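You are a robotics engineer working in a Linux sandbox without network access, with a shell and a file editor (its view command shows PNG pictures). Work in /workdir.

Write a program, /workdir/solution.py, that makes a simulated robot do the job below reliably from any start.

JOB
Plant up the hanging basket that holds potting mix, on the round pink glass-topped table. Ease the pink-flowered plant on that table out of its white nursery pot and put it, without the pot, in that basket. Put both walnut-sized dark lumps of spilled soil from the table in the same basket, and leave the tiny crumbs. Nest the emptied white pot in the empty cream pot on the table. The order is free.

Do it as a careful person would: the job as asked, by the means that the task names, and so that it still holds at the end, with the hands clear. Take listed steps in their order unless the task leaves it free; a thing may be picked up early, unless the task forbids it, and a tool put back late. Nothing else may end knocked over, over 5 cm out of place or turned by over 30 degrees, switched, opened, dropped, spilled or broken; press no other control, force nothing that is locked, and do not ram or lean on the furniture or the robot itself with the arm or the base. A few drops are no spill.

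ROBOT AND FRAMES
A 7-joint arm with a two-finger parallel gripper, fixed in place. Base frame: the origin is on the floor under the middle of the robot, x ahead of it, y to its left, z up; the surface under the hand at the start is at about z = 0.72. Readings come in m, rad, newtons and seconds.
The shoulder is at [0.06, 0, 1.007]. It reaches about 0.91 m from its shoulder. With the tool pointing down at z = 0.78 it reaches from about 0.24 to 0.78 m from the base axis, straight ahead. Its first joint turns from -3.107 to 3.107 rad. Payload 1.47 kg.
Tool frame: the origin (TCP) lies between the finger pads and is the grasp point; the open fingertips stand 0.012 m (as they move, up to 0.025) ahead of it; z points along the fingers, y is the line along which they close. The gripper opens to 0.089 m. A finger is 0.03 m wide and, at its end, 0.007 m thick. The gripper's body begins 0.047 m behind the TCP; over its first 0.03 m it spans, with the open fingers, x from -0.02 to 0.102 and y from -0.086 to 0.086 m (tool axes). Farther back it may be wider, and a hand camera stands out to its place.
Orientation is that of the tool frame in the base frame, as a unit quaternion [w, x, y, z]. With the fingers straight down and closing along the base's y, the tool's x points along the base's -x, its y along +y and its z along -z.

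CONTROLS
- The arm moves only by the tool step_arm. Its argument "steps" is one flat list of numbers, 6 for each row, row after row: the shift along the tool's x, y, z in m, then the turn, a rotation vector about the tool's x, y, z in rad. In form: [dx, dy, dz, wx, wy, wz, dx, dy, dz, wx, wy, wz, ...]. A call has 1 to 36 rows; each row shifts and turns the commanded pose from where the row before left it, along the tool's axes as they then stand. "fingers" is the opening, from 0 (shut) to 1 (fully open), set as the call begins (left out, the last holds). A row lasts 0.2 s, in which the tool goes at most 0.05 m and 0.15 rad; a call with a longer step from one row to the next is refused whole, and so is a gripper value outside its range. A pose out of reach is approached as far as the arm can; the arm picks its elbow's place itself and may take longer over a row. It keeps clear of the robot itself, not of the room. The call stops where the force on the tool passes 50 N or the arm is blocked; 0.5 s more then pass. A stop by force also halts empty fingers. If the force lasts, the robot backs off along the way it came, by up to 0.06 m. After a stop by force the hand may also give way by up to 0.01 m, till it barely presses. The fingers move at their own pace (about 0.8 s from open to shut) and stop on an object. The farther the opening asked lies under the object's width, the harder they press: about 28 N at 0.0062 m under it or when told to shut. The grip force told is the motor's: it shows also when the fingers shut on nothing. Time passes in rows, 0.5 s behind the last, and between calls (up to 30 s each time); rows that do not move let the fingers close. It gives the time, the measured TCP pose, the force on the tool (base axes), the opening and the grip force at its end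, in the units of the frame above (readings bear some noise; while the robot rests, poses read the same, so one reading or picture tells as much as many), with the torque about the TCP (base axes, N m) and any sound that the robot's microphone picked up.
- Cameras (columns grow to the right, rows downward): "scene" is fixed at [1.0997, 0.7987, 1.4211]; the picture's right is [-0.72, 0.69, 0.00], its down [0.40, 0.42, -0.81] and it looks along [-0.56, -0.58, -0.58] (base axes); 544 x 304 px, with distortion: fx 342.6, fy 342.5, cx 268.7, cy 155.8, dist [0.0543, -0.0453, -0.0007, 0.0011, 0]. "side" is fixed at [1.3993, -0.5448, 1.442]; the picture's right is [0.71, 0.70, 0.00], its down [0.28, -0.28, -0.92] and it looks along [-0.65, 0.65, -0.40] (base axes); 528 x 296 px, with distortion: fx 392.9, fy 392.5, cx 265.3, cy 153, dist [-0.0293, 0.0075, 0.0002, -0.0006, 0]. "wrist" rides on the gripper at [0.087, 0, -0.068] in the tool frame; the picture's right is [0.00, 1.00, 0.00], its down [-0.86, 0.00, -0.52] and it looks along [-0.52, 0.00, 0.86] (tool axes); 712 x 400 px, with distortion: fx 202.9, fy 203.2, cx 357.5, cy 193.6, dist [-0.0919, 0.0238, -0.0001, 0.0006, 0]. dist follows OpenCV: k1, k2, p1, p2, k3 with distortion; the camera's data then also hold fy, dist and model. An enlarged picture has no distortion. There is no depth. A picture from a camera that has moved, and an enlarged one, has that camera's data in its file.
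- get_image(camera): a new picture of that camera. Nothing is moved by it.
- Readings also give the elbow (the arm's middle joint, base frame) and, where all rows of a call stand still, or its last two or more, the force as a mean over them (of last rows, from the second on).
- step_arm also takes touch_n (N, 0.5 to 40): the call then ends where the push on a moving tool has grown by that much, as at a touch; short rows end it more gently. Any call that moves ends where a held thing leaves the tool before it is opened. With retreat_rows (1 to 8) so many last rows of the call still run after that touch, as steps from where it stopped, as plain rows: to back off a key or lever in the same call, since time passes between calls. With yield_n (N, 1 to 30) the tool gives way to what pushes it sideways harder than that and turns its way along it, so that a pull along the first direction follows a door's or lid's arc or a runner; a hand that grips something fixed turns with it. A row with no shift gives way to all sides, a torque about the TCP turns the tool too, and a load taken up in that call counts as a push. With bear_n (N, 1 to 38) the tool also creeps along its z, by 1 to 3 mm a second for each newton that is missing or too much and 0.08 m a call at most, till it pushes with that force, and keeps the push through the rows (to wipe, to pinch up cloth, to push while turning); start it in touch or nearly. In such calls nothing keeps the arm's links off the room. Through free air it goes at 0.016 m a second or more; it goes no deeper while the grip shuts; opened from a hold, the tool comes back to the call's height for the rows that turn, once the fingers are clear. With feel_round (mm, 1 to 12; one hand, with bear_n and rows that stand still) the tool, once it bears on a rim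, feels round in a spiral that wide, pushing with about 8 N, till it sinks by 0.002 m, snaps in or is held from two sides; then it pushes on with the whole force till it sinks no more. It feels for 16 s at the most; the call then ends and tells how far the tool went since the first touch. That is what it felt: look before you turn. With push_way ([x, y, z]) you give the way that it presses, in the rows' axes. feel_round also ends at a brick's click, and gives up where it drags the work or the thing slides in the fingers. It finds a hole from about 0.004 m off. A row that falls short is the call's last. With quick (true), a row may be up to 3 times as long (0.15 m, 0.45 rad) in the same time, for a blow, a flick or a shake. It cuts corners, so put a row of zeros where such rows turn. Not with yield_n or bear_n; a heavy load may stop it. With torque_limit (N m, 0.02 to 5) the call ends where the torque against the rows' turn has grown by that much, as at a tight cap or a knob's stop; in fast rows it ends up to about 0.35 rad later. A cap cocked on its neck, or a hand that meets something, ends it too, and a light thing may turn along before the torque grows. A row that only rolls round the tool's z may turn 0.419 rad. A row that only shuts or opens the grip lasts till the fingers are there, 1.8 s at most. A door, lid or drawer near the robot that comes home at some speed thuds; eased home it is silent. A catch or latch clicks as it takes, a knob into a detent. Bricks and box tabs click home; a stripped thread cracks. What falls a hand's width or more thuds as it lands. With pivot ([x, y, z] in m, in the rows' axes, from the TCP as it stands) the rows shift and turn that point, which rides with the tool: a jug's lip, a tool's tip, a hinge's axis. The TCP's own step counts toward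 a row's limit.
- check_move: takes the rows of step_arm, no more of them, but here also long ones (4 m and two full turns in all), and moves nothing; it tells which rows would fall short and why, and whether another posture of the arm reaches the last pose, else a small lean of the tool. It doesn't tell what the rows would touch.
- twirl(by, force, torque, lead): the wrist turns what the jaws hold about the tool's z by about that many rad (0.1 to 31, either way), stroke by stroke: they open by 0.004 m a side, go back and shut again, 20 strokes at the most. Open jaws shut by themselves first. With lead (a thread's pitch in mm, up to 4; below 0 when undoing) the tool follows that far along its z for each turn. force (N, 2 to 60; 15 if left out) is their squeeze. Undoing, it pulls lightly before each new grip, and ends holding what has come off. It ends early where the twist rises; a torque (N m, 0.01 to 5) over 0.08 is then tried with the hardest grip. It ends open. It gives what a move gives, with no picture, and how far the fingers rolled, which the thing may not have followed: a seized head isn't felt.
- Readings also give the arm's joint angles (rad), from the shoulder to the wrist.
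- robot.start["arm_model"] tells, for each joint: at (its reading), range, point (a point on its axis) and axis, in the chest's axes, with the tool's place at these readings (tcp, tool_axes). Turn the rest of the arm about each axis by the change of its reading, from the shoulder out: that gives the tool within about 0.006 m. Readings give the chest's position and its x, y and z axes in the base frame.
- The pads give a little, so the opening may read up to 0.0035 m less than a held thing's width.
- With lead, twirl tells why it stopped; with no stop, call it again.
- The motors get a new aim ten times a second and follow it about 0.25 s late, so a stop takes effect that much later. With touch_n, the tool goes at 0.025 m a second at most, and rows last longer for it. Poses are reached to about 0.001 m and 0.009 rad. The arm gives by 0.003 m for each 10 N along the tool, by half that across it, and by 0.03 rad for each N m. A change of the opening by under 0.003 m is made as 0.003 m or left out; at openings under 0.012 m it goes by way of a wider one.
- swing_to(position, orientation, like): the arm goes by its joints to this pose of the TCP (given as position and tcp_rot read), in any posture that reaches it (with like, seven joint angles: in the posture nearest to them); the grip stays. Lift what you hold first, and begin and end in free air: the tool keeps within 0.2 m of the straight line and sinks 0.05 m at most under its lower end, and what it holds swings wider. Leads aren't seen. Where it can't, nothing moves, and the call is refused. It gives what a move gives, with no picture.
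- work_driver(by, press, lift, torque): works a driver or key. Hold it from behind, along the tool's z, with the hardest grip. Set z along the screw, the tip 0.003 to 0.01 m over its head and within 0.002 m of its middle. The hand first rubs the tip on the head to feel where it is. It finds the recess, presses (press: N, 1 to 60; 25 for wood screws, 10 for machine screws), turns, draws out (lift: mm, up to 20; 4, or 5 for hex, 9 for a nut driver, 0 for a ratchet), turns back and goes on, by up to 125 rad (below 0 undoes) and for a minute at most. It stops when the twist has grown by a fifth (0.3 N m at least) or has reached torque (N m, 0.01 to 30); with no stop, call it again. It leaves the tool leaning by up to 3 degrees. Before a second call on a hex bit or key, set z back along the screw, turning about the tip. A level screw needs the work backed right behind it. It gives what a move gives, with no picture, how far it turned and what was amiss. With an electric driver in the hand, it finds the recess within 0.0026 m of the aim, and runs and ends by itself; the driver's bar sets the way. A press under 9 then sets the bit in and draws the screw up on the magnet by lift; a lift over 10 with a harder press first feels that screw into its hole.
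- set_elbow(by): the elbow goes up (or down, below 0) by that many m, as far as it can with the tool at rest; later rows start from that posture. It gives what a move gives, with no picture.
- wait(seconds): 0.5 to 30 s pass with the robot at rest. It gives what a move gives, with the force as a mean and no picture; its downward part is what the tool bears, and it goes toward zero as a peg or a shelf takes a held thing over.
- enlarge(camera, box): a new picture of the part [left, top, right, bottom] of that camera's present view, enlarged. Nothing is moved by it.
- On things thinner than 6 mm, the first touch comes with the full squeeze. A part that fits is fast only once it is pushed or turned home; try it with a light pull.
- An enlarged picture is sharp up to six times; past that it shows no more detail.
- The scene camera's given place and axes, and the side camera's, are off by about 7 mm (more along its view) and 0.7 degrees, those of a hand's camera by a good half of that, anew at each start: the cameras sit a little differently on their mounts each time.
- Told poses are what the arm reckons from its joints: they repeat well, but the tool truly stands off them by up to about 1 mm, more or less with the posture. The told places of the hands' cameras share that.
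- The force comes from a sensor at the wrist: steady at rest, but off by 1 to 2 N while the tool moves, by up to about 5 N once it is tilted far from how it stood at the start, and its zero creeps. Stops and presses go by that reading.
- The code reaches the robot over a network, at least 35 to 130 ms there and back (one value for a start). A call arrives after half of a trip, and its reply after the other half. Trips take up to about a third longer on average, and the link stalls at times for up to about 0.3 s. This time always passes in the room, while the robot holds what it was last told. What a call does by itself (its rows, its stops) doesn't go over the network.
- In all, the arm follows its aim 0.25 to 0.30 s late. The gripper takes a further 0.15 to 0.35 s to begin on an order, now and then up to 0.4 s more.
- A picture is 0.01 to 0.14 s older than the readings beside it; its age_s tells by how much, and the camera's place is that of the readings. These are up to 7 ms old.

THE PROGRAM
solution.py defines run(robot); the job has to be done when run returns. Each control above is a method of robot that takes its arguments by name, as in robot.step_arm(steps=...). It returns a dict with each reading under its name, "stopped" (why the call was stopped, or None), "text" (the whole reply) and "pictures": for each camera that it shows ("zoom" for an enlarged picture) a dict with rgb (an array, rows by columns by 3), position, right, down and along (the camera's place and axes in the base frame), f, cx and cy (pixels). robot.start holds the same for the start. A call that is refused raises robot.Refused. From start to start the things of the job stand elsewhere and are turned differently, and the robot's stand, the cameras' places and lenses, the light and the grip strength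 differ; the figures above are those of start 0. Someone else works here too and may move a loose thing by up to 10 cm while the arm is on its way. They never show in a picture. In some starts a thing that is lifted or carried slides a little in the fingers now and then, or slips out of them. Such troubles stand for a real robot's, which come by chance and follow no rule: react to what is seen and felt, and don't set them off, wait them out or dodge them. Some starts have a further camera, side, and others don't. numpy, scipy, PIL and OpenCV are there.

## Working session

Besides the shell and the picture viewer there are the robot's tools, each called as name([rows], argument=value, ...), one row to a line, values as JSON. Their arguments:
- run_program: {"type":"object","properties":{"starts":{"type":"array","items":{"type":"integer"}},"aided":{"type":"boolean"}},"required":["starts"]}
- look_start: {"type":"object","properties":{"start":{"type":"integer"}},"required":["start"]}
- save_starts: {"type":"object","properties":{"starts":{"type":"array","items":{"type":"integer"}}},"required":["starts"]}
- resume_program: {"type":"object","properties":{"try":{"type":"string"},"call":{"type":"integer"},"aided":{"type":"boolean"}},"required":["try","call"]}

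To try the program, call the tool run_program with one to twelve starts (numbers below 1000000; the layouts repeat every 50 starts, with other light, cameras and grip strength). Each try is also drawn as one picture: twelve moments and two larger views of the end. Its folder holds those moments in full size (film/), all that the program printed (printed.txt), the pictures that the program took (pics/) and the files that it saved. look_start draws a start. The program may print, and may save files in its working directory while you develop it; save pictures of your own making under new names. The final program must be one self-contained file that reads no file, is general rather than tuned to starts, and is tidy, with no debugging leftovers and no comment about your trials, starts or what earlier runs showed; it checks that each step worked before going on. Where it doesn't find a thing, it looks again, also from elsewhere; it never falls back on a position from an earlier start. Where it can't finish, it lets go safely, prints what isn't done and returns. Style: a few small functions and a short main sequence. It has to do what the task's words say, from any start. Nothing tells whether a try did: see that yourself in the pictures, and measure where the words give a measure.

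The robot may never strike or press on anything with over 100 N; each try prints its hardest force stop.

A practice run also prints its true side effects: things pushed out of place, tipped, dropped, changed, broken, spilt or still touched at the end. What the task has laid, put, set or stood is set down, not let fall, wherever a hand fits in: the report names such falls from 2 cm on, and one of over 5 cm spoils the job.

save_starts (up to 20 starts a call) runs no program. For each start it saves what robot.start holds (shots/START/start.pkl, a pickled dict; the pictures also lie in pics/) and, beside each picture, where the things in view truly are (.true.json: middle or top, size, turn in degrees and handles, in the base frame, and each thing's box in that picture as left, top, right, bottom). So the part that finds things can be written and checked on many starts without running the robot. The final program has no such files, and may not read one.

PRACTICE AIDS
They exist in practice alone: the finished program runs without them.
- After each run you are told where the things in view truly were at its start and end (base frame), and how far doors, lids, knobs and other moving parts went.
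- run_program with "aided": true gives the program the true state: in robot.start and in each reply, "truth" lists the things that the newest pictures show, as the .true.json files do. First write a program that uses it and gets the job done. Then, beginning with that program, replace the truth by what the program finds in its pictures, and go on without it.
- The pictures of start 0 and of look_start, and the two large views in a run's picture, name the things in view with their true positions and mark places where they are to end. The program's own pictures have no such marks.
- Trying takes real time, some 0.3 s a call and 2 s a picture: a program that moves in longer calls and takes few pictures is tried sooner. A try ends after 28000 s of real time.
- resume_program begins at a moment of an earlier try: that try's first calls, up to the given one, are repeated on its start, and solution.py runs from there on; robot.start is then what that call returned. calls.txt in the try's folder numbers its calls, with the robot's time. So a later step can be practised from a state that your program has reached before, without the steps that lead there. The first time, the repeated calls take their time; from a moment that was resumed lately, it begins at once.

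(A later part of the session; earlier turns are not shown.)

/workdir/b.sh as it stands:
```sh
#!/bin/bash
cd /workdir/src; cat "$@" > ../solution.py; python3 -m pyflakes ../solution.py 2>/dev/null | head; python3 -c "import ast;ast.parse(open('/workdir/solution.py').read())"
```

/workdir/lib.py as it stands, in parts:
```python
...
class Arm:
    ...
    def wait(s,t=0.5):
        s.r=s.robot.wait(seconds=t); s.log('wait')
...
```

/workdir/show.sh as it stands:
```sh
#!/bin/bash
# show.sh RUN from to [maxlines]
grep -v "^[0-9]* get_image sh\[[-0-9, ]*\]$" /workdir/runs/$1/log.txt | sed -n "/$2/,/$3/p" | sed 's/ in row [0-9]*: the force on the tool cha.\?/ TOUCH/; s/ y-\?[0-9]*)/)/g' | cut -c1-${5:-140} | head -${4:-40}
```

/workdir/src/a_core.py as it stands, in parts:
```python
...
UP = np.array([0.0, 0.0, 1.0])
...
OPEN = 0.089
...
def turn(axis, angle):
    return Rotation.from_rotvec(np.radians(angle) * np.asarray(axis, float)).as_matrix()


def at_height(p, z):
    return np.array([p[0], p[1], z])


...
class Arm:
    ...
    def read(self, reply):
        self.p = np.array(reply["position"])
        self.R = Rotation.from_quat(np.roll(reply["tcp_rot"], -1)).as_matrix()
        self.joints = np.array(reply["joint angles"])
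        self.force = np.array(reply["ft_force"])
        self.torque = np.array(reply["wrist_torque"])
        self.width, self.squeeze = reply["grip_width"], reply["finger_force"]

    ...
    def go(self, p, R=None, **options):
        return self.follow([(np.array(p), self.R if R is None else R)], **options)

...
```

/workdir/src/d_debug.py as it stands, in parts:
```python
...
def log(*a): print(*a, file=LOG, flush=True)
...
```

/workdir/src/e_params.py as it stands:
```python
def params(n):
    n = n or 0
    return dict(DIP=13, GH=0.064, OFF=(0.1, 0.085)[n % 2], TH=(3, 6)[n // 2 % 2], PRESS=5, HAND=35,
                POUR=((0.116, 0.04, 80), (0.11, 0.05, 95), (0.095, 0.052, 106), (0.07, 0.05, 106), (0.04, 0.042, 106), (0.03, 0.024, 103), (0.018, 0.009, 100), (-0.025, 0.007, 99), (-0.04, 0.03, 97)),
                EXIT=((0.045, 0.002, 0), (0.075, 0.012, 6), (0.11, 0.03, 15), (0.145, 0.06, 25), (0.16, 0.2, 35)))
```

```bash
cd /workdir; ./show.sh 072_start5 'PHASE pour' 'PHASE stand' 16 110; for s in 5 6 7; do echo == $s; grep "BALL" runs/072_start$s/log.txt | sed -n '1p;$p'; grep SETBACK runs/072_start$s/log.txt; done; ./show.sh 072_start5 'PHASE ball' 'zzz' 30 120;  ./show.sh 072_start6 'PHASE plant' 'zzz' 30 120; for s in 5; do grep -B3 -A3 "TOUCH\|force on the tool cha" runs/072_start$s/log.txt | head -0; awk '/PHASE pot/{exit} {print}' runs/072_start$s/log.txt | grep -o "w[0-9.]*/[0-9]*" | uniq | tr '\n' ' '; done
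```

```text
PHASE pour
93 (392 16 780) F-0,1,-3 w86.8/21 j -0.1 -0.3 -3.0  pl(387 23 800 t6) pot(388 22 804 t5)
96 (392 60 796) F0,1,-3 w88.8/26 j 0.5 -0.6 -2.0  pl(398 80 800 t59) pot(399 82 805 t58)
99 (398 72 802) F0,1,-2 w88.8/27 j 0.6 -0.6 -1.5  pl(404 92 799 t80) pot(406 95 803 t80) sh[-24]
100 (401 80 836) F1,0,-2 w88.8/26 j 0.7 -0.6 -1.2  pl(408 101 827 t96) pot(409 104 829 t96) sh[-32]
101 (400 79 851) F0,-0,-2 w83.6/12 j 0.8 -0.7 -1.1  pl(419 127 830 t100) pot(407 100 840 t103) sh[-13]
102 (390 56 849) F0,0,-2 w83.6/13 j 0.8 -0.7 -1.1  pl(416 122 823 t97) pot(397 77 838 t103) sh[-15]
103 (377 29 842) F0,1,-2 w83.6/12 j 0.8 -0.7 -1.2  pl(414 116 813 t91) cl49(569 437 800 t121) pot(383 50 830 t
104 (372 17 820) F1,1,-2 w83.6/13 j 0.7 -0.7 -1.2  pl(409 105 799 t82) pot(378 39 809 t101)
105 (364 2 802) F1,0,-2 w83.6/12 j 0.7 -0.7 -1.3  pl(405 96 786 t77) pot(371 24 793 t98)
106 (346 -38 798) F1,1,1 w83.6/13 j 0.7 -0.8 -1.4  pl(397 101 770 t69) pot(352 -15 788 t105)
107 (339 -55 818) F1,1,-0 w83.6/13 j 0.6 -0.8 -1.4  pot(345 -31 809 t103)
BALL [0.397 0.101 0.77 ] [0.63 0.69 0.36] branch 27
PHASE stand
== 5
BALL [0.397 0.101 0.77 ] [0.63 0.69 0.36] branch 27
BALL [0.691 0.467 0.841] [ 0.39 -0.43  0.81] branch -57
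SETBACK the clod has moved
== 6
BALL [0.434 0.152 0.77 ] [0.58 0.73 0.37] branch 30
BALL [0.718 0.487 0.839] [ 0.09 -0.65  0.75] branch -83
SETBACK stopped in row 4: the held thing left the tool; the commanded pose is now the measured one
== 7
BALL [0.368 0.172 0.77 ] [0.69 0.62 0.37] branch 30
BALL [0.656 0.515 0.84 ] [0.55 0.08 0.83] branch 2
SETBACK the clod has moved
SETBACK stopped in row 1: the held thing left the tool; the commanded pose is now the measured one
SETBACK stopped in row 2: the held thing left the tool; the commanded pose is now the measured one
PHASE ball
BALL [0.397 0.101 0.77 ] [0.63 0.69 0.36] branch 27
148 (399 4 835) F0,1,-0 w88.8/0 j 0.3 -0.6 1.6 
BALL [0.397 0.101 0.77 ] [0.63 0.69 0.36] branch 27
152 (384 45 788) F0,1,0 w88.8/0 j 0.4 -0.5 1.6 
155 (410 112 780) F-0,1,0 w88.8/0 j 0.4 -0.4 1.6  pl(401 104 770 t70) sh[-19, -12]
156 (411 112 780) F-0,-0,1 w88.8/1 j 0.4 -0.4 1.6 in row 1: the held thing left the to pl(399 107 769 t70) sh[-17, -12]
157 (410 112 780) F-1,-0,1 w83.6/2 j 0.4 -0.4 1.6  sh[-16, -12]
158 (411 112 780) F0,1,1 w83.6/15 j 0.4 -0.4 1.6  sh[-16, -12]
159 (411 112 780) F0,1,2 w83.6/16 j 0.4 -0.4 1.6  sh[-16, -12]
PHASE plant
162 (411 112 875) F-0,1,-2 w82.0/15 j 0.1 -0.4 0.4  pl(410 122 861 t5)
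163 (410 112 969) F-0,1,-2 w82.0/15 j 0.1 -0.4 0.7  pl(412 122 954 t4)
164 (665 496 970) F-1,1,-2 w82.0/15 j 0.6 -0.1 1.0  pl(668 505 955 t4)
165 (666 496 915) F-0,1,-2 w82.0/15 j 0.6 -0.0 0.9  pl(669 506 900 t4)
168 (666 495 872) F-0,1,1 w82.0/15 j 0.6 -0.0 0.9 TOUCHpl(668 505 857 t5)
169 (666 496 872) F-0,1,-0 w82.0/16 j 0.6 -0.0 0.9 
170 (667 495 867) F-1,-0,4 w82.0/15 j 0.6 -0.0 0.9  pl(669 505 852 t5)
171 (667 495 867) F-0,-0,4 w82.0/15 j 0.6 -0.0 0.9 
172 (666 495 867) F-0,1,2 w88.8/0 j 0.6 -0.0 0.9 
173 (655 453 867) F-0,2,2 w88.8/0 j 0.5 -0.0 0.8  pl(672 495 853 t5)
174 (647 423 879) F-0,1,2 w88.8/0 j 0.5 -0.1 0.9  pl(695 480 846 t32)
175 (638 389 897) F-0,1,1 w88.8/0 j 0.6 -0.1 1.1 
176 (628 356 926) F-1,1,0 w88.8/0 j 0.6 -0.2 1.3 
177 (624 342 1068) F-0,1,1 w88.8/0 j 0.7 -0.3 1.9  pl(691 467 841 t36)
178 (625 341 1068) F0,1,1 w88.8/0 j 0.7 -0.3 1.9 
BALL [0.691 0.467 0.841] [ 0.39 -0.43  0.81] branch -57
PHASE plant
167 (447 164 876) F-0,0,-4 w82.5/17 j -2.0 1.7 0.6  pl(446 173 863 t4) cl41(599 478 799 t74)
168 (446 167 969) F-0,1,-3 w82.0/17 j -1.7 1.3 0.9  pl(448 175 955 t10)
169 (706 549 968) F0,1,-3 w82.0/17 j -2.1 1.8 1.6  pl(707 557 954 t10)
170 (705 549 914) F0,0,-3 w82.0/16 j -2.1 1.8 1.5  pl(706 557 900 t10)
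173 (705 549 879) F-0,0,1 w82.0/17 j -2.1 1.8 1.5 TOUCHpl(706 557 865 t10)
174 (705 549 879) F-0,0,0 w82.0/18 j -2.1 1.8 1.5 
175 (706 549 873) F0,-1,2 w82.0/17 j -2.1 1.8 1.5 TOUCH pl(707 557 859 t11)
176 (706 549 873) F0,-1,3 w82.0/17 j -2.1 1.8 1.5 
177 (706 549 873) F0,0,0 w88.7/0 j -2.1 1.8 1.5 
178 (694 507 874) F0,1,0 w88.7/0 j -2.0 1.9 1.4  pl(709 547 861 t4)
179 (687 477 885) F-0,0,-0 w88.7/0 j -1.9 1.8 1.4  pl(711 541 860 t4)
180 (678 442 903) F0,0,-0 w88.7/0 j -1.9 1.7 1.5  pl(722 523 855 t18) sh[-12]
181 (670 409 932) F0,0,-0 w88.7/0 j -1.9 1.6 1.6  pl(721 517 854 t17) sh[-17]
182 (666 394 1073) F0,0,0 w88.7/0 j -2.1 1.4 1.9  pl(718 487 839 t41)
183 (666 394 1073) F0,0,0 w88.7/0 j -2.1 1.4 1.9 
BALL [0.718 0.487 0.839] [ 0.09 -0.65  0.75] branch -83
w88.8/0 w66.0/0 w52.8/0 w50.0/0 w47.6/2 w46.4/6 w46.0/6 w56.0/0 w66.0/0 w53.2/0 w50.0/0 w46.0/0 w43.2/0 w40.0/0 w37.2/0 w30.4/0 w31.6/1 w30.4/6 w30.4/7 w30.4/6 w30.4/7 w30.4/6 w30.4/7 w40.4/0 
```

```bash
cd /workdir; for s in 6 7; do grep -B3 -A1 "SETBACK stopped" runs/072_start$s/log.txt | sed 's/ y-\?[0-9]*)/)/g; s/SETBACK.*/SETBACK/' | cut -c1-125; done; sed -n 2,9p runs/072_start6/log.txt | cut -c1-60; grep -n "^DROP" -A8 runs/072_start5/log.txt | sed 's/ y-\?[0-9]*)/)/g; s/ in row [0-9]*: the force on the tool cha.\?/ TOUCH/' | cut -c1-110; grep -n "PHASE pot" -B1 runs/072_start5/log.txt | cut -c1-50
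```

```text
54 (514 168 750) F0,-0,1 w42.5/3 j -2.2 2.2 0.2 
55 (514 168 756) F0,0,-0 w42.0/3 j -2.2 2.1 0.2  cl49(516 168 741 t1)
56 (535 182 786) F0,-0,0 w40.5/0 j -2.2 2.1 0.3 in row 4: the held thing left the to cl49(532 177 736 t0)
SETBACK
57 (534 182 950) F0,0,-0 w40.5/0 j -2.2 2.0 0.5 
32 (505 178 747) F0,0,-0 w50.0/0 j 0.5 -0.2 -0.1 
33 (505 178 748) F0,0,0 w43.6/15 j 0.5 -0.2 -0.1 
34 (506 179 750) F0,0,-0 w48.4/0 j 0.5 -0.2 -0.1 in row 1: the held thing left the to
SETBACK
35 (506 179 950) F-0,0,-0 w48.4/0 j 0.5 -0.2 -0.0 
--
72 (402 146 748) F-0,0,0 w40.4/0 j 0.5 -0.3 0.4 
73 (402 146 748) F0,0,0 w35.2/17 j 0.5 -0.3 0.4 
74 (402 146 753) F-0,0,0 w38.8/0 j 0.5 -0.3 0.5 in row 2: the held thing left the to
SETBACK
75 (402 145 950) F0,-1,0 w36.0/0 j 0.5 -0.4 0.8  pl(334 241 779 t5) sh[-12]
1 get_image pl(413 229 776 t0 y-45) bk(679 450 798 t0 y-35) 
4 (396 220 1080) F-0,-0,0 w88.7/0 j -1.2 1.0 2.4  lab(417 44
7 (584 117 1080) F-0,-0,0 w88.7/0 j -1.9 1.7 1.1 
12 (494 382 1079) F0,-0,-0 w88.7/0 j -1.9 2.3 -1.7 
CLOD [0.604 0.168 0.732] clear 0.0030592041046478523 z [ 0. 
16 (603 168 945) F-0,0,0 w66.0/0 j -2.1 2.3 -1.9 
17 (604 167 805) F0,-0,0 w66.0/0 j -2.2 2.4 -2.0 
21 (605 168 746) F-0,0,0 w66.0/0 j -2.2 2.5 -2.0 
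19:DROP [0.556 0.46  0.825] clear 0.011664616287237955 z [-0.  0. -1.] x [ 0.866 -0.5   -0.   ]
20-31 (554 225 932) F1,0,0 w46.0/6 j 1.0 -0.6 2.7  cl49(556 224 921 t0)
21-32 (554 460 880) F1,0,0 w46.0/6 j 0.9 -0.2 1.2  cl49(555 460 870 t0)
22-35 (555 459 854) F1,0,-0 w46.0/6 j 0.9 -0.2 1.2 TOUCH cl49(555 459 843 t0)
23-36 (555 459 854) F1,0,-0 w46.0/6 j 0.9 -0.2 1.2 
24-37 (555 460 844) F0,-0,0 w46.0/6 j 0.9 -0.2 1.2 TOUCH cl49(555 460 834 t0)
25-38 (555 460 844) F0,-0,0 w46.0/6 j 0.9 -0.2 1.2 
26-39 (555 460 844) F0,-0,0 w56.0/0 j 0.9 -0.2 1.2  cl49(567 432 804 t109)
27-40 (555 459 929) F1,0,-1 w56.0/0 j 0.8 -0.2 1.2 
--
52:DROP [0.546 0.4   0.825] clear 0.009502070493383325 z [-0. -0. -1.] x [ 0.966  0.259 -0.   ]
53-68 (554 225 930) F0,0,-0 w30.4/6 j 0.7 -0.3 0.0  cl41(555 224 916 t0)
54-69 (546 400 880) F1,-0,-0 w30.4/7 j 0.9 -0.2 0.3  cl41(547 400 867 t0)
55-72 (546 400 845) F1,0,-0 w30.4/6 j 0.9 -0.2 0.3 TOUCHcl49(567 432 803 t112) cl41(547 400 831 t0)
56-73 (546 400 845) F1,0,-0 w30.4/6 j 0.9 -0.2 0.3 
57-74 (546 400 840) F1,0,0 w30.4/6 j 0.9 -0.2 0.3 TOUCH cl49(568 434 802 t113) cl41(547 399 826 t0)
58-75 (546 400 840) F1,0,0 w30.4/7 j 0.9 -0.2 0.3 
59-76 (546 400 840) F0,0,1 w40.4/0 j 0.9 -0.2 0.3  cl49(567 437 802 t109) cl41(563 407 810 t43)
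60-77 (546 400 930) F0,0,-0 w40.4/0 j 0.9 -0.2 0.3  cl41(562 406 811 t37)
60-77 (546 400 930) F0,0,-0 w40.4/0 j 0.9 -0.2 0.3
61:PHASE pot
```

```bash
cd /workdir; grep -E "^(2[6-9]|3[0-4]|4[0-9]|6[6-9]|7[0-4]) " runs/072_start7/log.txt | awk '{printf "%s:%s ", $1,$6} END {print ""}'; sed -n '26,34p;66,74p' runs/072_start7/calls.txt | awk '{printf "%s:%s:%s ", $1,$2,substr($4,1,4)} END {print ""}'; grep -E "^(5[4-9]|6[0-7]) " runs/072_start5/log.txt | awk '{printf "%s:%s ", $1,$6} END {print ""}';  sed -n '54,67p' runs/072_start5/calls.txt | awk '{printf "%s:%s:%s ", $1,$2,substr($4,1,4)} END {print ""}'
cat > src/p3.py <<'E'
def probe(robot):
    arm = Arm(robot); out = []
    for rows in (1, 4):
        for rep in range(3):
            robot.step_arm(steps=[0.0] * 12, fingers=0.06 / OPEN); out = []
            for w in np.arange(0.056, 0.025, -0.0032):
                r = robot.step_arm(steps=[0.0] * 6 * rows, fingers=w / OPEN); out.append('%.1f/%.0f' % (1000 * (r['grip_width'] - w), r['finger_force']))
            log('SEQ', rows, *out)
    log('SEQ', r['text'])
E
./b.sh a_core.py b_truth.py c_task.py d_debug.py e_params.py p3.py
```

```text
26:w66.0/0 30:w66.0/0 31:w52.8/0 32:w50.0/0 33:w43.6/15 34:w48.4/0 42:w66.4/0 43:w53.2/0 44:w49.2/0 45:w46.4/0 46:w45.2/3 47:w45.2/2 48:w43.6/12 49:w43.6/11 67:w66.4/0 68:w53.6/0 69:w49.6/0 70:w46.4/0 71:w43.6/0 72:w40.4/0 73:w35.2/17 74:w38.8/0 
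26:36.9:step 27:37.1:get_ 28:37.2:get_ 29:37.4:get_ 30:39.0:step 31:40.3:step 32:41.7:step 33:43.2:step 34:43.9:step 66:85.8:get_ 67:87.7:step 68:89.0:step 69:90.4:step 70:91.9:step 71:93.3:step 72:94.7:step 73:96.1:step 74:96.9:step 
55:w66.0/0 56:w53.2/0 57:w50.0/0 58:w46.0/0 59:w43.2/0 60:w40.0/0 61:w37.2/0 62:w30.4/0 63:w31.6/1 64:w30.4/6 65:w30.4/6 66:w30.4/6 67:w30.4/7 
54:72.5:get_ 55:74.4:step 56:75.6:step 57:77.0:step 58:78.4:step 59:79.8:step 60:81.3:step 61:82.8:step 62:84.2:step 63:85.5:step 64:86.7:step 65:87.8:wait 66:88.8:step 67:92.1:step 
```

resume_program(try="072_start5", call=77, aided=true)

```text
start 5: the program ran to its end; ended at 201 s after 66 calls; force stops 0; side effects: soil clod broken; picture: runs/073_start5/film.png
truly, at the start (base frame, m): pink calibrachoa plant middle [0.378, 0.193, 0.776], turned -45.0 degrees; planted hanging basket middle [0.643, 0.415, 0.798], turned -35.0 degrees; soil clod middle [0.578, 0.005, 0.736], turned 116.0 degrees; soil clod middle [0.532, 0.086, 0.732], turned 43.0 degrees; pink calibrachoa nursery pot middle [0.378, 0.193, 0.781], turned -165.0 degrees; spare nursery pot middle [0.672, 0.092, 0.781], turned -45.0 degrees; pink calibrachoa shoots middle [0.383, 0.132, 0.896], turned to 0.1 degrees (shut 0.0, open -50.0); pink calibrachoa shoots middle [0.438, 0.189, 0.904], turned to 0.1 degrees (shut 0.0, open -50.0); pink calibrachoa shoots middle [0.307, 0.202, 0.874], turned to 0.2 degrees (shut 0.0, open -50.0); pink calibrachoa shoots middle [0.376, 0.256, 0.901], turned to 0.2 degrees (shut 0.0, open -50.0); plant label middle [0.382, 0.409, 0.89], turned 51.0 degrees; plant food jar lid middle [0.36, 0.428, 0.88], turned -39.0 degrees
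truly, at the end (base frame, m): pink calibrachoa plant middle [0.378, 0.193, 0.776], turned -45.0 degrees; planted hanging basket middle [0.643, 0.415, 0.798], turned -35.0 degrees; soil clod middle [0.571, 0.436, 0.796], turned -136.0 degrees; soil clod middle [0.563, 0.406, 0.807], turned 14.0 degrees; pink calibrachoa nursery pot middle [0.378, 0.193, 0.781], turned -165.0 degrees; spare nursery pot middle [0.672, 0.092, 0.781], turned -45.0 degrees; plant label middle [0.382, 0.409, 0.89], turned 51.0 degrees; plant food jar lid middle [0.36, 0.428, 0.88], turned -39.0 degrees; pink calibrachoa shoots middle [0.376, 0.256, 0.901], turned to 0.2 degrees (shut 0.0, open -50.0); plant food jar middle [0.36, 0.428, 0.803], turned -39.0 degrees; pink calibrachoa shoots middle [0.438, 0.189, 0.904], turned to 0.1 degrees (shut 0.0, open -50.0); basket hanger hook middle [0.445, 0.509, 0.723], turned 15.0 degrees; pink calibrachoa shoots middle [0.307, 0.202, 0.874], turned to 0.2 degrees (shut 0.0, open -50.0); pink calibrachoa shoots middle [0.383, 0.132, 0.896], turned to 0.1 degrees (shut 0.0, open -50.0)
truly, parts that move: pink calibrachoa shoots turns from 0 (shut) to -50 (open) degrees: 0.1 at the start, 0.1 to 0.1 on the way, 0.1 at the end; pink calibrachoa shoots turns from 0 (shut) to -50 (open) degrees: 0.1 at the start, 0.1 to 0.1 on the way, 0.1 at the end; pink calibrachoa shoots turns from 0 (shut) to -50 (open) degrees: 0.2 at the start, 0.2 to 0.2 on the way, 0.2 at the end; pink calibrachoa shoots turns from 0 (shut) to -50 (open) degrees: 0.2 at the start, 0.2 to 0.2 on the way, 0.2 at the end
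```

```bash
cd /workdir; grep SEQ runs/073_start5/log.txt | cut -c1-200
```

```text
SEQ 1 -0.4/0 -0.4/0 0.0/0 0.0/0 0.4/0 -0.4/0 -0.4/0 0.0/0 0.0/0 0.4/0
SEQ 1 -0.4/0 -0.4/0 0.0/0 0.0/0 0.4/0 -0.4/0 -0.4/0 0.0/0 0.0/0 0.4/0
SEQ 1 -0.4/0 -0.4/0 0.0/0 0.0/0 0.4/0 -0.4/0 -0.4/0 0.0/0 0.0/0 0.4/0
SEQ 4 -0.4/0 -0.4/0 0.0/0 0.0/0 0.4/0 -0.4/0 -0.4/0 0.0/0 0.0/0 0.4/0
SEQ 4 -0.4/0 -0.4/0 0.0/0 0.0/0 0.4/0 -0.4/0 -0.4/0 0.0/0 0.0/0 0.4/0
SEQ 4 -0.4/0 -0.4/0 0.0/0 0.0/0 0.4/0 -0.4/0 -0.4/0 0.0/0 0.0/0 0.4/0
SEQ time_s: 201.2
```

```bash
cd /workdir
cat > src/p3.py <<'E'
def probe(robot):
    def f(r): return '%.1f/%.1f[%.1f]' % (1000 * r['grip_width'], r['finger_force'], r['ft_force'][2])
    for i, w in enumerate((33.8, 33.8, 34.6, 34.2, 33.4, 33.0, 32.5, 32, 31, 30, 29)):
        out = []
        if i: out.append(f(robot.step_arm(steps=[0.0] * 12, fingers=0.038 / OPEN)))
        r = robot.step_arm(steps=[0.0] * 6, fingers=w / 1000 / OPEN); out.append(f(r))
        for k in range(4): out.append(f(robot.wait(seconds=0.5)))
        log('SEQ', w, *out, [t['centre'] for t in r['truth'] if t['name'] == 'soil clod' and t['centre'][2] < 0.76])
E
./b.sh a_core.py b_truth.py c_task.py d_debug.py e_params.py p3.py; grep -E "^CLOD" runs/072_start5/log.txt runs/072_start7/log.txt | cut -c1-140
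```

```text
runs/072_start5/log.txt:CLOD [0.578 0.005 0.736] clear 0.020793967220441377 z [ 0.  0. -1.] x [-0.766 -0.643 -0.   ]
runs/072_start5/log.txt:CLOD [0.532 0.086 0.732] clear 0.010322718536971417 z [ 0.     0.139 -0.99 ] x [-0.    -0.99  -0.139]
runs/072_start5/log.txt:CLOD [0.562 0.145 0.732] clear 0.01015782918407545 z [-0. -0. -1.] x [ 0.94   0.342 -0.   ]
runs/072_start7/log.txt:CLOD [0.451 0.091 0.732] clear 0.010185299084842912 z [-0.024  0.137 -0.99 ] x [ 0.172 -0.975 -0.139]
runs/072_start7/log.txt:CLOD [0.506 0.179 0.736] clear 0.010491486009877173 z [-0.259 -0.094 -0.961] x [ 0.903  0.329 -0.276]
runs/072_start7/log.txt:CLOD [0.506 0.178 0.736] clear 0.0105604209144649 z [-0.259 -0.094 -0.961] x [ 0.903  0.329 -0.276]
runs/072_start7/log.txt:CLOD [0.402 0.145 0.732] clear -0.01226794620232282 z [-0.341  0.406 -0.848] x [ 0.545 -0.65  -0.53 ]
runs/072_start7/log.txt:CLOD [0.403 0.146 0.732] clear -0.012427252371026425 z [-0.341  0.406 -0.848] x [ 0.545 -0.65  -0.53 ]
```

resume_program(try="072_start5", call=61, aided=true)

```text
start 5: the program ran to its end; ended at 159 s after 65 calls; force stops 0; side effects: soil clod broken; soil clod is still touched; picture: runs/074_start5/film.png
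truly, at the start (base frame, m): pink calibrachoa plant middle [0.378, 0.193, 0.776], turned -45.0 degrees; planted hanging basket middle [0.643, 0.415, 0.798], turned -35.0 degrees; soil clod middle [0.578, 0.005, 0.736], turned 116.0 degrees; soil clod middle [0.532, 0.086, 0.732], turned 43.0 degrees; pink calibrachoa nursery pot middle [0.378, 0.193, 0.781], turned -165.0 degrees; spare nursery pot middle [0.672, 0.092, 0.781], turned -45.0 degrees; pink calibrachoa shoots middle [0.383, 0.132, 0.896], turned to 0.1 degrees (shut 0.0, open -50.0); pink calibrachoa shoots middle [0.438, 0.189, 0.904], turned to 0.1 degrees (shut 0.0, open -50.0); pink calibrachoa shoots middle [0.307, 0.202, 0.874], turned to 0.2 degrees (shut 0.0, open -50.0); pink calibrachoa shoots middle [0.376, 0.256, 0.901], turned to 0.2 degrees (shut 0.0, open -50.0); plant label middle [0.382, 0.409, 0.89], turned 51.0 degrees; plant food jar lid middle [0.36, 0.428, 0.88], turned -39.0 degrees
truly, at the end (base frame, m): pink calibrachoa plant middle [0.378, 0.193, 0.776], turned -45.0 degrees; planted hanging basket middle [0.643, 0.415, 0.798], turned -35.0 degrees; soil clod middle [0.567, 0.432, 0.804], turned -146.0 degrees; soil clod middle [0.562, 0.144, 0.732], turned 45.0 degrees; pink calibrachoa nursery pot middle [0.378, 0.193, 0.781], turned -165.0 degrees; spare nursery pot middle [0.672, 0.092, 0.781], turned -45.0 degrees; pink calibrachoa shoots middle [0.438, 0.189, 0.904], turned to 0.1 degrees (shut 0.0, open -50.0); pink calibrachoa shoots middle [0.383, 0.132, 0.896], turned to 0.1 degrees (shut 0.0, open -50.0); soil crumb middle [0.346, 0.255, 0.725], turned -45.0 degrees; pink calibrachoa shoots middle [0.376, 0.256, 0.901], turned to 0.2 degrees (shut 0.0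, open -50.0); pink calibrachoa shoots middle [0.307, 0.202, 0.874], turned to 0.2 degrees (shut 0.0, open -50.0); basket hanger cord middle [0.462, 0.427, 0.723]; soil crumb middle [0.3, 0.307, 0.725], turned -45.0 degrees; soil crumb middle [0.304, 0.34, 0.724], turned -45.0 degrees; plant food jar middle [0.36, 0.428, 0.803], turned -39.0 degrees; plant label middle [0.382, 0.409, 0.89], turned 51.0 degrees
truly, parts that move: pink calibrachoa shoots turns from 0 (shut) to -50 (open) degrees: 0.1 at the start, 0.1 to 0.1 on the way, 0.1 at the end; pink calibrachoa shoots turns from 0 (shut) to -50 (open) degrees: 0.1 at the start, 0.1 to 0.1 on the way, 0.1 at the end; pink calibrachoa shoots turns from 0 (shut) to -50 (open) degrees: 0.2 at the start, 0.2 to 0.2 on the way, 0.2 at the end; pink calibrachoa shoots turns from 0 (shut) to -50 (open) degrees: 0.2 at the start, 0.2 to 0.2 on the way, 0.2 at the end
```

```bash
cd /workdir; grep SEQ runs/074_start5/log.txt | cut -c1-200
```

```text
SEQ 33.8 30.4/0.1[0.1] 33.6/0.1[0.0] 33.6/0.1[0.0] 33.6/0.1[0.0] 33.6/0.0[0.0] [[0.562, 0.145, 0.732]]
SEQ 33.8 37.6/0.1[0.0] 33.6/0.0[0.0] 33.6/0.0[0.0] 33.6/0.0[0.1] 33.6/0.1[0.1] 33.6/0.0[-0.1] [[0.562, 0.145, 0.732]]
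SEQ 34.6 37.6/0.0[0.0] 34.8/0.0[0.0] 34.8/0.1[0.0] 34.8/0.1[0.1] 34.8/0.2[0.0] 34.8/0.0[0.0] [[0.562, 0.145, 0.732]]
SEQ 34.2 37.6/0.0[0.0] 33.6/0.1[-0.1] 33.6/0.1[0.0] 33.6/0.0[-0.1] 33.6/0.0[0.1] 33.6/0.1[0.0] [[0.562, 0.145, 0.732]]
SEQ 33.4 37.6/0.1[0.0] 33.6/0.0[0.1] 33.6/0.0[0.0] 33.6/0.0[0.0] 33.6/0.2[0.0] 33.6/0.0[0.1] [[0.562, 0.145, 0.732]]
SEQ 33.0 37.6/0.1[0.0] 32.8/0.0[0.1] 32.8/0.0[0.1] 32.8/0.0[0.0] 32.8/0.1[0.1] 32.8/0.2[0.1] [[0.562, 0.144, 0.732]]
SEQ 32.5 37.6/0.0[0.2] 32.8/0.1[0.0] 32.8/0.0[-0.1] 32.8/0.1[0.1] 32.8/0.0[0.1] 32.8/0.1[0.0] [[0.562, 0.144, 0.732]]
SEQ 32 37.6/0.1[0.1] 32.0/0.3[0.1] 32.0/0.4[0.1] 32.0/0.3[0.1] 32.0/0.2[0.2] 32.0/0.7[0.1] [[0.562, 0.144, 0.732]]
SEQ 31 37.6/0.0[0.1] 31.6/1.0[0.3] 31.6/1.0[0.2] 31.6/2.0[0.2] 31.6/0.9[0.2] 31.6/0.8[0.3] [[0.562, 0.144, 0.732]]
SEQ 30 38.4/0.0[0.1] 31.2/2.3[0.2] 31.2/1.8[0.2] 31.2/2.1[0.2] 31.2/1.5[0.2] 31.2/1.9[0.2] [[0.562, 0.144, 0.732]]
SEQ 29 38.0/0.1[0.0] 30.8/3.1[0.4] 30.8/3.6[0.4] 30.8/3.3[0.4] 30.8/3.8[0.4] 30.8/3.3[0.4] [[0.562, 0.144, 0.732]]
```

```bash
cd /workdir; printf 'def run(robot):\n    robot.wait(seconds=0.5)\n' > solution.py; sed -n '/^CLOD/,/^DROP/p' runs/072_start5/log.txt | sed -n 2,14p | sed 's/ y-\?[0-9]*)/)/g' | cut -c1-90
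```

```text
17 (577 4 1040) F-0,0,-1 w66.0/0 j 0.7 -0.8 2.4 
18 (577 4 945) F0,0,-0 w66.0/0 j 0.7 -0.7 2.3 
19 (578 5 806) F1,0,-0 w66.0/0 j 0.6 -0.7 2.2 
23 (578 5 746) F0,0,0 w66.0/0 j 0.6 -0.6 2.1 
24 (578 5 746) F0,0,0 w52.8/0 j 0.6 -0.6 2.1 
25 (578 5 746) F0,-0,1 w50.0/0 j 0.6 -0.6 2.1 
26 (579 4 746) F1,-1,3 w47.6/2 j 0.6 -0.6 2.1 
27 (579 5 746) F1,-0,3 w46.4/6 j 0.6 -0.6 2.1 
28 (579 5 746) F1,-0,3 w46.4/6 j 0.6 -0.6 2.1 
29 (578 6 751) F0,0,-0 w46.0/6 j 0.6 -0.6 2.1  cl49(579 5 741 t0)
30 (556 67 925) F0,0,-0 w46.0/6 j 0.9 -0.8 2.5  cl49(558 66 914 t0)
DROP [0.556 0.46  0.825] clear 0.011664616287237955 z [-0.  0. -1.] x [ 0.866 -0.5   -0.  
CLOD [0.532 0.086 0.732] clear 0.010322718536971417 z [ 0.     0.139 -0.99 ] x [-0.    -0.
```

resume_program(try="072_start5", call=61)

```text
start 5: the program ran to its end; ended at 84 s after 1 calls; force stops 0; side effects: none; picture: runs/075_start5/film.png
truly, at the start (base frame, m): pink calibrachoa plant middle [0.378, 0.193, 0.776], turned -45.0 degrees; planted hanging basket middle [0.643, 0.415, 0.798], turned -35.0 degrees; soil clod middle [0.578, 0.005, 0.736], turned 116.0 degrees; soil clod middle [0.532, 0.086, 0.732], turned 43.0 degrees; pink calibrachoa nursery pot middle [0.378, 0.193, 0.781], turned -165.0 degrees; spare nursery pot middle [0.672, 0.092, 0.781], turned -45.0 degrees; pink calibrachoa shoots middle [0.383, 0.132, 0.896], turned to 0.1 degrees (shut 0.0, open -50.0); pink calibrachoa shoots middle [0.438, 0.189, 0.904], turned to 0.1 degrees (shut 0.0, open -50.0); pink calibrachoa shoots middle [0.307, 0.202, 0.874], turned to 0.2 degrees (shut 0.0, open -50.0); pink calibrachoa shoots middle [0.376, 0.256, 0.901], turned to 0.2 degrees (shut 0.0, open -50.0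); plant label middle [0.382, 0.409, 0.89], turned 51.0 degrees; plant food jar lid middle [0.36, 0.428, 0.88], turned -39.0 degrees
truly, at the end (base frame, m): pink calibrachoa plant middle [0.378, 0.193, 0.776], turned -45.0 degrees; planted hanging basket middle [0.643, 0.415, 0.798], turned -35.0 degrees; soil clod middle [0.567, 0.432, 0.804], turned -146.0 degrees; soil clod middle [0.562, 0.145, 0.732], turned 44.0 degrees; pink calibrachoa nursery pot middle [0.378, 0.193, 0.781], turned -165.0 degrees; spare nursery pot middle [0.672, 0.092, 0.781], turned -45.0 degrees; pink calibrachoa shoots middle [0.438, 0.189, 0.904], turned to 0.1 degrees (shut 0.0, open -50.0); pink calibrachoa shoots middle [0.383, 0.132, 0.896], turned to 0.1 degrees (shut 0.0, open -50.0); soil crumb middle [0.346, 0.255, 0.725], turned -45.0 degrees; pink calibrachoa shoots middle [0.376, 0.256, 0.901], turned to 0.2 degrees (shut 0.0, open -50.0); pink calibrachoa shoots middle [0.307, 0.202, 0.874], turned to 0.2 degrees (shut 0.0, open -50.0); basket hanger cord middle [0.462, 0.427, 0.723]; soil crumb middle [0.3, 0.307, 0.725], turned -45.0 degrees; soil crumb middle [0.304, 0.34, 0.724], turned -45.0 degrees; plant food jar middle [0.36, 0.428, 0.803], turned -39.0 degrees; plant label middle [0.382, 0.409, 0.89], turned 51.0 degrees
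truly, parts that move: pink calibrachoa shoots turns from 0 (shut) to -50 (open) degrees: 0.1 at the start, 0.1 to 0.1 on the way, 0.1 at the end; pink calibrachoa shoots turns from 0 (shut) to -50 (open) degrees: 0.1 at the start, 0.1 to 0.1 on the way, 0.1 at the end; pink calibrachoa shoots turns from 0 (shut) to -50 (open) degrees: 0.2 at the start, 0.2 to 0.2 on the way, 0.2 at the end; pink calibrachoa shoots turns from 0 (shut) to -50 (open) degrees: 0.2 at the start, 0.2 to 0.2 on the way, 0.2 at the end
```

```bash
cd /workdir; cat > src/p3.py <<'E'
def probe(robot):
    def f(r): return '%.1f/%.1f[%.1f]' % (1000 * r['grip_width'], r['finger_force'], r['ft_force'][2])
    robot.step_arm(steps=[0, 0, -0.03, 0, 0, 0])
    log('SEQ air', f(robot.step_arm(steps=[0.0] * 6, fingers=0.0338 / OPEN)))
    bad = []
    for rep in range(12):
        robot.step_arm(steps=[0.0] * 6, fingers=0.066 / OPEN)
        for w in np.arange(0.053, 0.02, -0.0032):
            r = robot.step_arm(steps=[0.0] * 6, fingers=w / OPEN)
            if abs(r['grip_width'] - w) > 0.0009 or r['finger_force'] > 1: bad.append('%.1f:%s' % (w * 1000, f(r)))
    log('SEQ bad', *bad)
    robot.step_arm(steps=[0.0] * 6, fingers=0.046 / OPEN)
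    robot.step_arm(steps=[0, 0, 0.01, 0, 0, 0] * 3)
    out = []
    for w in np.arange(38, 28.5, -0.6):
        robot.step_arm(steps=[0.0] * 6, fingers=(w + 3.6) / 1000 / OPEN)
        out.append('%.1f:' % w + f(robot.step_arm(steps=[0.0] * 6, fingers=w / 1000 / OPEN)))
    log('SEQ', *out)
E
./b.sh a_core.py b_truth.py c_task.py d_debug.py e_params.py p3.py
```

```text
(no output)
```

resume_program(try="072_start5", call=61)

```text
start 5: the program ran to its end; ended at 331 s after 180 calls; force stops 0; side effects: soil clod is still touched; picture: runs/076_start5/film.png
truly, at the start (base frame, m): pink calibrachoa plant middle [0.378, 0.193, 0.776], turned -45.0 degrees; planted hanging basket middle [0.643, 0.415, 0.798], turned -35.0 degrees; soil clod middle [0.578, 0.005, 0.736], turned 116.0 degrees; soil clod middle [0.532, 0.086, 0.732], turned 43.0 degrees; pink calibrachoa nursery pot middle [0.378, 0.193, 0.781], turned -165.0 degrees; spare nursery pot middle [0.672, 0.092, 0.781], turned -45.0 degrees; pink calibrachoa shoots middle [0.383, 0.132, 0.896], turned to 0.1 degrees (shut 0.0, open -50.0); pink calibrachoa shoots middle [0.438, 0.189, 0.904], turned to 0.1 degrees (shut 0.0, open -50.0); pink calibrachoa shoots middle [0.307, 0.202, 0.874], turned to 0.2 degrees (shut 0.0, open -50.0); pink calibrachoa shoots middle [0.376, 0.256, 0.901], turned to 0.2 degrees (shut 0.0, open -50.0); plant label middle [0.382, 0.409, 0.89], turned 51.0 degrees; plant food jar lid middle [0.36, 0.428, 0.88], turned -39.0 degrees
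truly, at the end (base frame, m): pink calibrachoa plant middle [0.378, 0.193, 0.776], turned -45.0 degrees; planted hanging basket middle [0.643, 0.415, 0.798], turned -35.0 degrees; soil clod middle [0.567, 0.432, 0.804], turned -146.0 degrees; soil clod middle [0.563, 0.144, 0.732], turned 46.0 degrees; pink calibrachoa nursery pot middle [0.378, 0.193, 0.781], turned -165.0 degrees; spare nursery pot middle [0.672, 0.092, 0.781], turned -45.0 degrees; pink calibrachoa shoots middle [0.438, 0.189, 0.904], turned to 0.1 degrees (shut 0.0, open -50.0); pink calibrachoa shoots middle [0.383, 0.132, 0.896], turned to 0.1 degrees (shut 0.0, open -50.0); soil crumb middle [0.346, 0.255, 0.725], turned -45.0 degrees; pink calibrachoa shoots middle [0.376, 0.256, 0.901], turned to 0.2 degrees (shut 0.0, open -50.0); pink calibrachoa shoots middle [0.307, 0.202, 0.874], turned to 0.2 degrees (shut 0.0, open -50.0); basket hanger cord middle [0.462, 0.427, 0.723]; soil crumb middle [0.3, 0.307, 0.725], turned -45.0 degrees; soil crumb middle [0.304, 0.34, 0.724], turned -45.0 degrees; plant food jar middle [0.36, 0.428, 0.803], turned -39.0 degrees; plant label middle [0.382, 0.409, 0.89], turned 51.0 degrees
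truly, parts that move: pink calibrachoa shoots turns from 0 (shut) to -50 (open) degrees: 0.1 at the start, 0.1 to 0.1 on the way, 0.1 at the end; pink calibrachoa shoots turns from 0 (shut) to -50 (open) degrees: 0.1 at the start, 0.1 to 0.1 on the way, 0.1 at the end; pink calibrachoa shoots turns from 0 (shut) to -50 (open) degrees: 0.2 at the start, 0.2 to 0.2 on the way, 0.2 at the end; pink calibrachoa shoots turns from 0 (shut) to -50 (open) degrees: 0.2 at the start, 0.2 to 0.2 on the way, 0.2 at the end
```

```bash
cd /workdir; grep SEQ runs/076_start5/log.txt | cut -c1-500
```

```text
SEQ air 34.0/0.1[-0.1]
SEQ bad
SEQ 38.0:38.4/0.1[0.5] 37.4:37.2/0.1[0.5] 36.8:36.4/0.1[0.4] 36.2:36.4/0.1[0.5] 35.6:35.2/0.0[0.5] 35.0:35.2/0.0[0.5] 34.4:34.8/0.9[0.4] 33.8:34.4/1.9[0.5] 33.2:34.4/2.1[0.5] 32.6:34.0/2.5[0.8] 32.0:33.6/3.7[0.1] 31.4:33.2/4.6[0.6] 30.8:33.2/5.4[0.7] 30.2:33.2/4.9[0.8] 29.6:33.2/5.4[0.8] 29.0:32.8/6.9[2.7]
```

```bash
cd /workdir
cat > src/p3.py <<'E'
def probe(robot):
    arm = Arm(robot); rng = np.random.default_rng(1); R0 = arm.R; told = []
    def ask(w, rows=1):
        t = robot.last.get('time_s', 0); r = robot.step_arm(steps=[0.0] * 6 * rows, fingers=w / 1000 / OPEN); arm.read(r)
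        odd = arm.width * 1000 < w - 0.9 or arm.squeeze > 4 * (arm.width * 1000 - w) + 3 or (arm.width * 1000 > w + 1.5 and arm.squeeze < 0.6)
        if odd and not told: told.append(1); log('SEQ text', r['text'].replace('\n', ' | ')[:500])
        return '%s%.1f:%.1f/%.0f(%.1f)' % ('ODD' * int(odd), w, arm.width * 1000, arm.squeeze, r['time_s'] - t), odd
    def reset(w, turned):
        robot.step_arm(steps=[0.0] * 6, fingers=w / 1000 / OPEN)
        c = [np.array(t['centre']) for t in robot.last['truth'] if t['name'] == 'soil clod' and t['centre'][2] < 0.76][0]
        R = turn(UP, rng.uniform(-50, 50)) @ R0 if turned else arm.R
        arm.go(at_height(c, 0.7455) + rng.uniform(-0.003, 0.003) * R[:, 1], R, step=0.01)
    for k in range(36):
        reset(56, True); out = []; mode = 'AAB'[k % 3]
        w = 44 + rng.uniform(0, 3)
        while w > 22:
            if mode == 'B':
                s, odd = ask(w + 3.3)
                if odd: out.append('open' + s)
            s, odd = ask(w)
            if odd or arm.squeeze > 0.6: out.append(s)
            if arm.squeeze > 2.5: break
            w -= 3.2 if mode == 'A' else 0.8
        W = arm.width * 1000; reset(W + 10, False); s, odd = ask(W - 2.5)
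        log('SEQ', mode, *out, ' C', s)
E
./b.sh a_core.py b_truth.py c_task.py d_debug.py e_params.py p3.py
```

```text
(no output)
```

resume_program(try="072_start5", call=61, aided=true)

```text
start 5: the program ran to its end; ended at 1125 s after 777 calls; force stops 0; side effects: soil clod broken; spare pot was pushed out of place; soil clod is still touched; spare pot is still touched; picture: runs/077_start5/film.png
truly, at the start (base frame, m): pink calibrachoa plant middle [0.378, 0.193, 0.776], turned -45.0 degrees; planted hanging basket middle [0.643, 0.415, 0.798], turned -35.0 degrees; soil clod middle [0.578, 0.005, 0.736], turned 116.0 degrees; soil clod middle [0.532, 0.086, 0.732], turned 43.0 degrees; pink calibrachoa nursery pot middle [0.378, 0.193, 0.781], turned -165.0 degrees; spare nursery pot middle [0.672, 0.092, 0.781], turned -45.0 degrees; pink calibrachoa shoots middle [0.383, 0.132, 0.896], turned to 0.1 degrees (shut 0.0, open -50.0); pink calibrachoa shoots middle [0.438, 0.189, 0.904], turned to 0.1 degrees (shut 0.0, open -50.0); pink calibrachoa shoots middle [0.307, 0.202, 0.874], turned to 0.2 degrees (shut 0.0, open -50.0); pink calibrachoa shoots middle [0.376, 0.256, 0.901], turned to 0.2 degrees (shut 0.0, open -50.0); plant label middle [0.382, 0.409, 0.89], turned 51.0 degrees; plant food jar lid middle [0.36, 0.428, 0.88], turned -39.0 degrees
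truly, at the end (base frame, m): pink calibrachoa plant middle [0.378, 0.193, 0.776], turned -45.0 degrees; planted hanging basket middle [0.643, 0.415, 0.798], turned -35.0 degrees; soil clod middle [0.567, 0.432, 0.804], turned -146.0 degrees; soil clod middle [0.571, 0.121, 0.732], turned 66.0 degrees; pink calibrachoa nursery pot middle [0.378, 0.193, 0.781], turned -165.0 degrees; spare nursery pot middle [0.67, 0.028, 0.788], turned -33.0 degrees; pink calibrachoa shoots middle [0.438, 0.189, 0.904], turned to 0.1 degrees (shut 0.0, open -50.0); pink calibrachoa shoots middle [0.383, 0.132, 0.896], turned to 0.1 degrees (shut 0.0, open -50.0); pink calibrachoa shoots middle [0.376, 0.256, 0.901], turned to 0.2 degrees (shut 0.0, open -50.0); pink calibrachoa shoots middle [0.307, 0.202, 0.874], turned to 0.2 degrees (shut 0.0, open -50.0); basket hanger cord middle [0.462, 0.427, 0.723]; plant food jar middle [0.36, 0.428, 0.803], turned -39.0 degrees; plant label middle [0.382, 0.409, 0.89], turned 51.0 degrees; plant food jar lid middle [0.36, 0.428, 0.88], turned -39.0 degrees; basket hanger hook middle [0.445, 0.509, 0.723], turned 15.0 degrees
truly, parts that move: pink calibrachoa shoots turns from 0 (shut) to -50 (open) degrees: 0.1 at the start, 0.1 to 0.1 on the way, 0.1 at the end; pink calibrachoa shoots turns from 0 (shut) to -50 (open) degrees: 0.1 at the start, 0.1 to 0.1 on the way, 0.1 at the end; pink calibrachoa shoots turns from 0 (shut) to -50 (open) degrees: 0.2 at the start, 0.2 to 0.2 on the way, 0.2 at the end; pink calibrachoa shoots turns from 0 (shut) to -50 (open) degrees: 0.2 at the start, 0.2 to 0.2 on the way, 0.2 at the end
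```

```bash
cd /workdir; grep SEQ runs/077_start5/log.txt | cut -c5-400 | sed 's/(1\.[1-5])//g'; tail -2 runs/077_start5/log.txt | cut -c1-100
```

```text
A 31.6:33.6/4  C 31.1:33.2/5
A 36.9:37.6/2 33.7:36.8/5(1.0)  C 34.3:36.8/6
text time_s: 160.9 | position: [0.5631, 0.1396, 0.7454] | tcp_rot: [0.0, 0.976, 0.219, 0.001] | ft_force: [0.5, 0.1, 0.5] | mean force: [0.53, -0.03, 0.47] | wrist_torque: [-0.02, 0.07, 0.0] | grip_width: 0.0344 | finger_force: 2.7 | joint angles: [0.55, 0.545, -0.283, 2.028, 0.258, 0.602, -0.349] | elbow: [0.234, 0.0889, 1.2318] | joints allow a turn about the tool's z of: [3.84, -3.491] | ch
B 34.3:34.4/1 33.5:34.4/1 32.7:34.4/2(1.0) openODD35.2:34.4/3(0.9) 31.9:33.6/3  C 31.1:33.6/4
A 35.3:37.6/2 32.1:36.0/8  C 33.5:36.4/5
A ODD38.2:38.8/7  C 36.3:36.4/0
B 36.7:36.8/1 35.9:36.8/2 35.1:36.8/2 openODD37.6:36.8/2(0.8) 34.3:36.4/4  C 33.9:36.0/5
A 36.0:37.6/2 32.8:36.4/7  C 33.9:36.8/6
A 35.9:36.4/1 32.7:35.2/4(1.0)  C 32.7:35.2/5
B 34.6:34.8/1 33.8:34.4/2 33.0:34.4/2(1.0) openODD35.5:34.4/2(0.8) 32.2:34.0/4(1.6)  C 31.5:33.2/3
A 35.8:36.4/2 32.6:35.6/4(1.0)  C 33.1:35.6/5
A 33.0:33.2/1 29.8:32.4/4(1.0)  C 29.9:31.6/4
B 35.9:36.8/2 35.1:36.4/1 openODD37.6:36.4/1(0.9) ODD34.3:34.8/18(1.7)  C 32.3:35.2/6
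A 33.2:35.6/4  C 33.1:35.2/5
A ODD35.0:34.0/0 31.8:33.2/2 28.6:32.4/7  C 29.9:32.4/6
B 35.4:36.0/1 34.6:36.0/2 openODD37.1:36.0/2(0.8) 33.8:35.6/4(1.8)  C 33.1:35.2/4
A ODD33.1:31.2/18  C 28.7:31.2/5
A 35.0:35.6/1 31.8:34.4/6  C 31.9:34.4/5(1.7)
B 34.1:34.4/1 33.3:34.0/2 32.5:34.0/2 openODD35.0:34.0/2(0.8) 31.7:33.6/3(1.8)  C 31.1:33.2/5
A 33.0:34.8/5  C 32.3:34.8/4
A 27.3:29.2/3  C 26.7:28.8/4
B 28.7:29.2/1 27.9:28.8/2 openODD30.4:28.8/2(0.8) 27.1:28.4/4(1.8)  C 25.9:28.4/5
A 30.5:32.8/3  C 30.3:32.0/4
A 30.1:31.6/2 26.9:30.8/7  C 28.3:31.2/6
B 32.0:32.4/1(1.0) 31.2:32.0/1 ODD30.4:31.2/8  C 28.7:31.6/4
A 32.3:34.4/3  C 31.9:34.0/4
A 27.4:28.8/3  C 26.3:28.4/5
B 32.8:33.6/1(1.0) 32.0:33.2/1 openODD34.5:33.2/2(0.8) ODD31.2:40.8/0(2.1) 30.4:30.8/1 29.6:30.4/1(1.0) 28.8:30.8/3(1.7)  C 28.3:29.6/3
A 32.0:33.2/3  C 30.7:32.8/3
A 30.1:31.6/3  C 29.1:31.2/4(1.0)
B 30.0:30.8/1 29.2:30.8/2 openODD31.7:30.8/2(1.0) 28.4:30.4/4  C 27.9:30.0/5
A 33.4:33.2/1 ODD27.0:26.0/21  C 23.5:26.4/7
A ODD28.3:27.2/20  C 24.7:27.6/5
B 28.9:29.6/1 28.1:29.6/2 openODD30.6:29.6/2(0.8) 27.3:29.2/4(1.8)  C 26.7:28.8/5
A 30.4:32.0/4  C 29.5:32.0/4
A 23.7:25.2/4  C 22.7:25.2/5
B 31.8:33.2/2 openODD34.3:33.2/1(0.8) 31.0:32.8/4(1.6)  C 30.3:32.4/5
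777 (571 121 746) F0,0,0 w32.4/5 j 0.7 -0.4 0.4 
SEQ B 31.8:33.2/2(1.3) openODD34.3:33.2/1(0.8) 31.0:32.8/4(1.6)  C 30.3:32.4/5(1.2)
```

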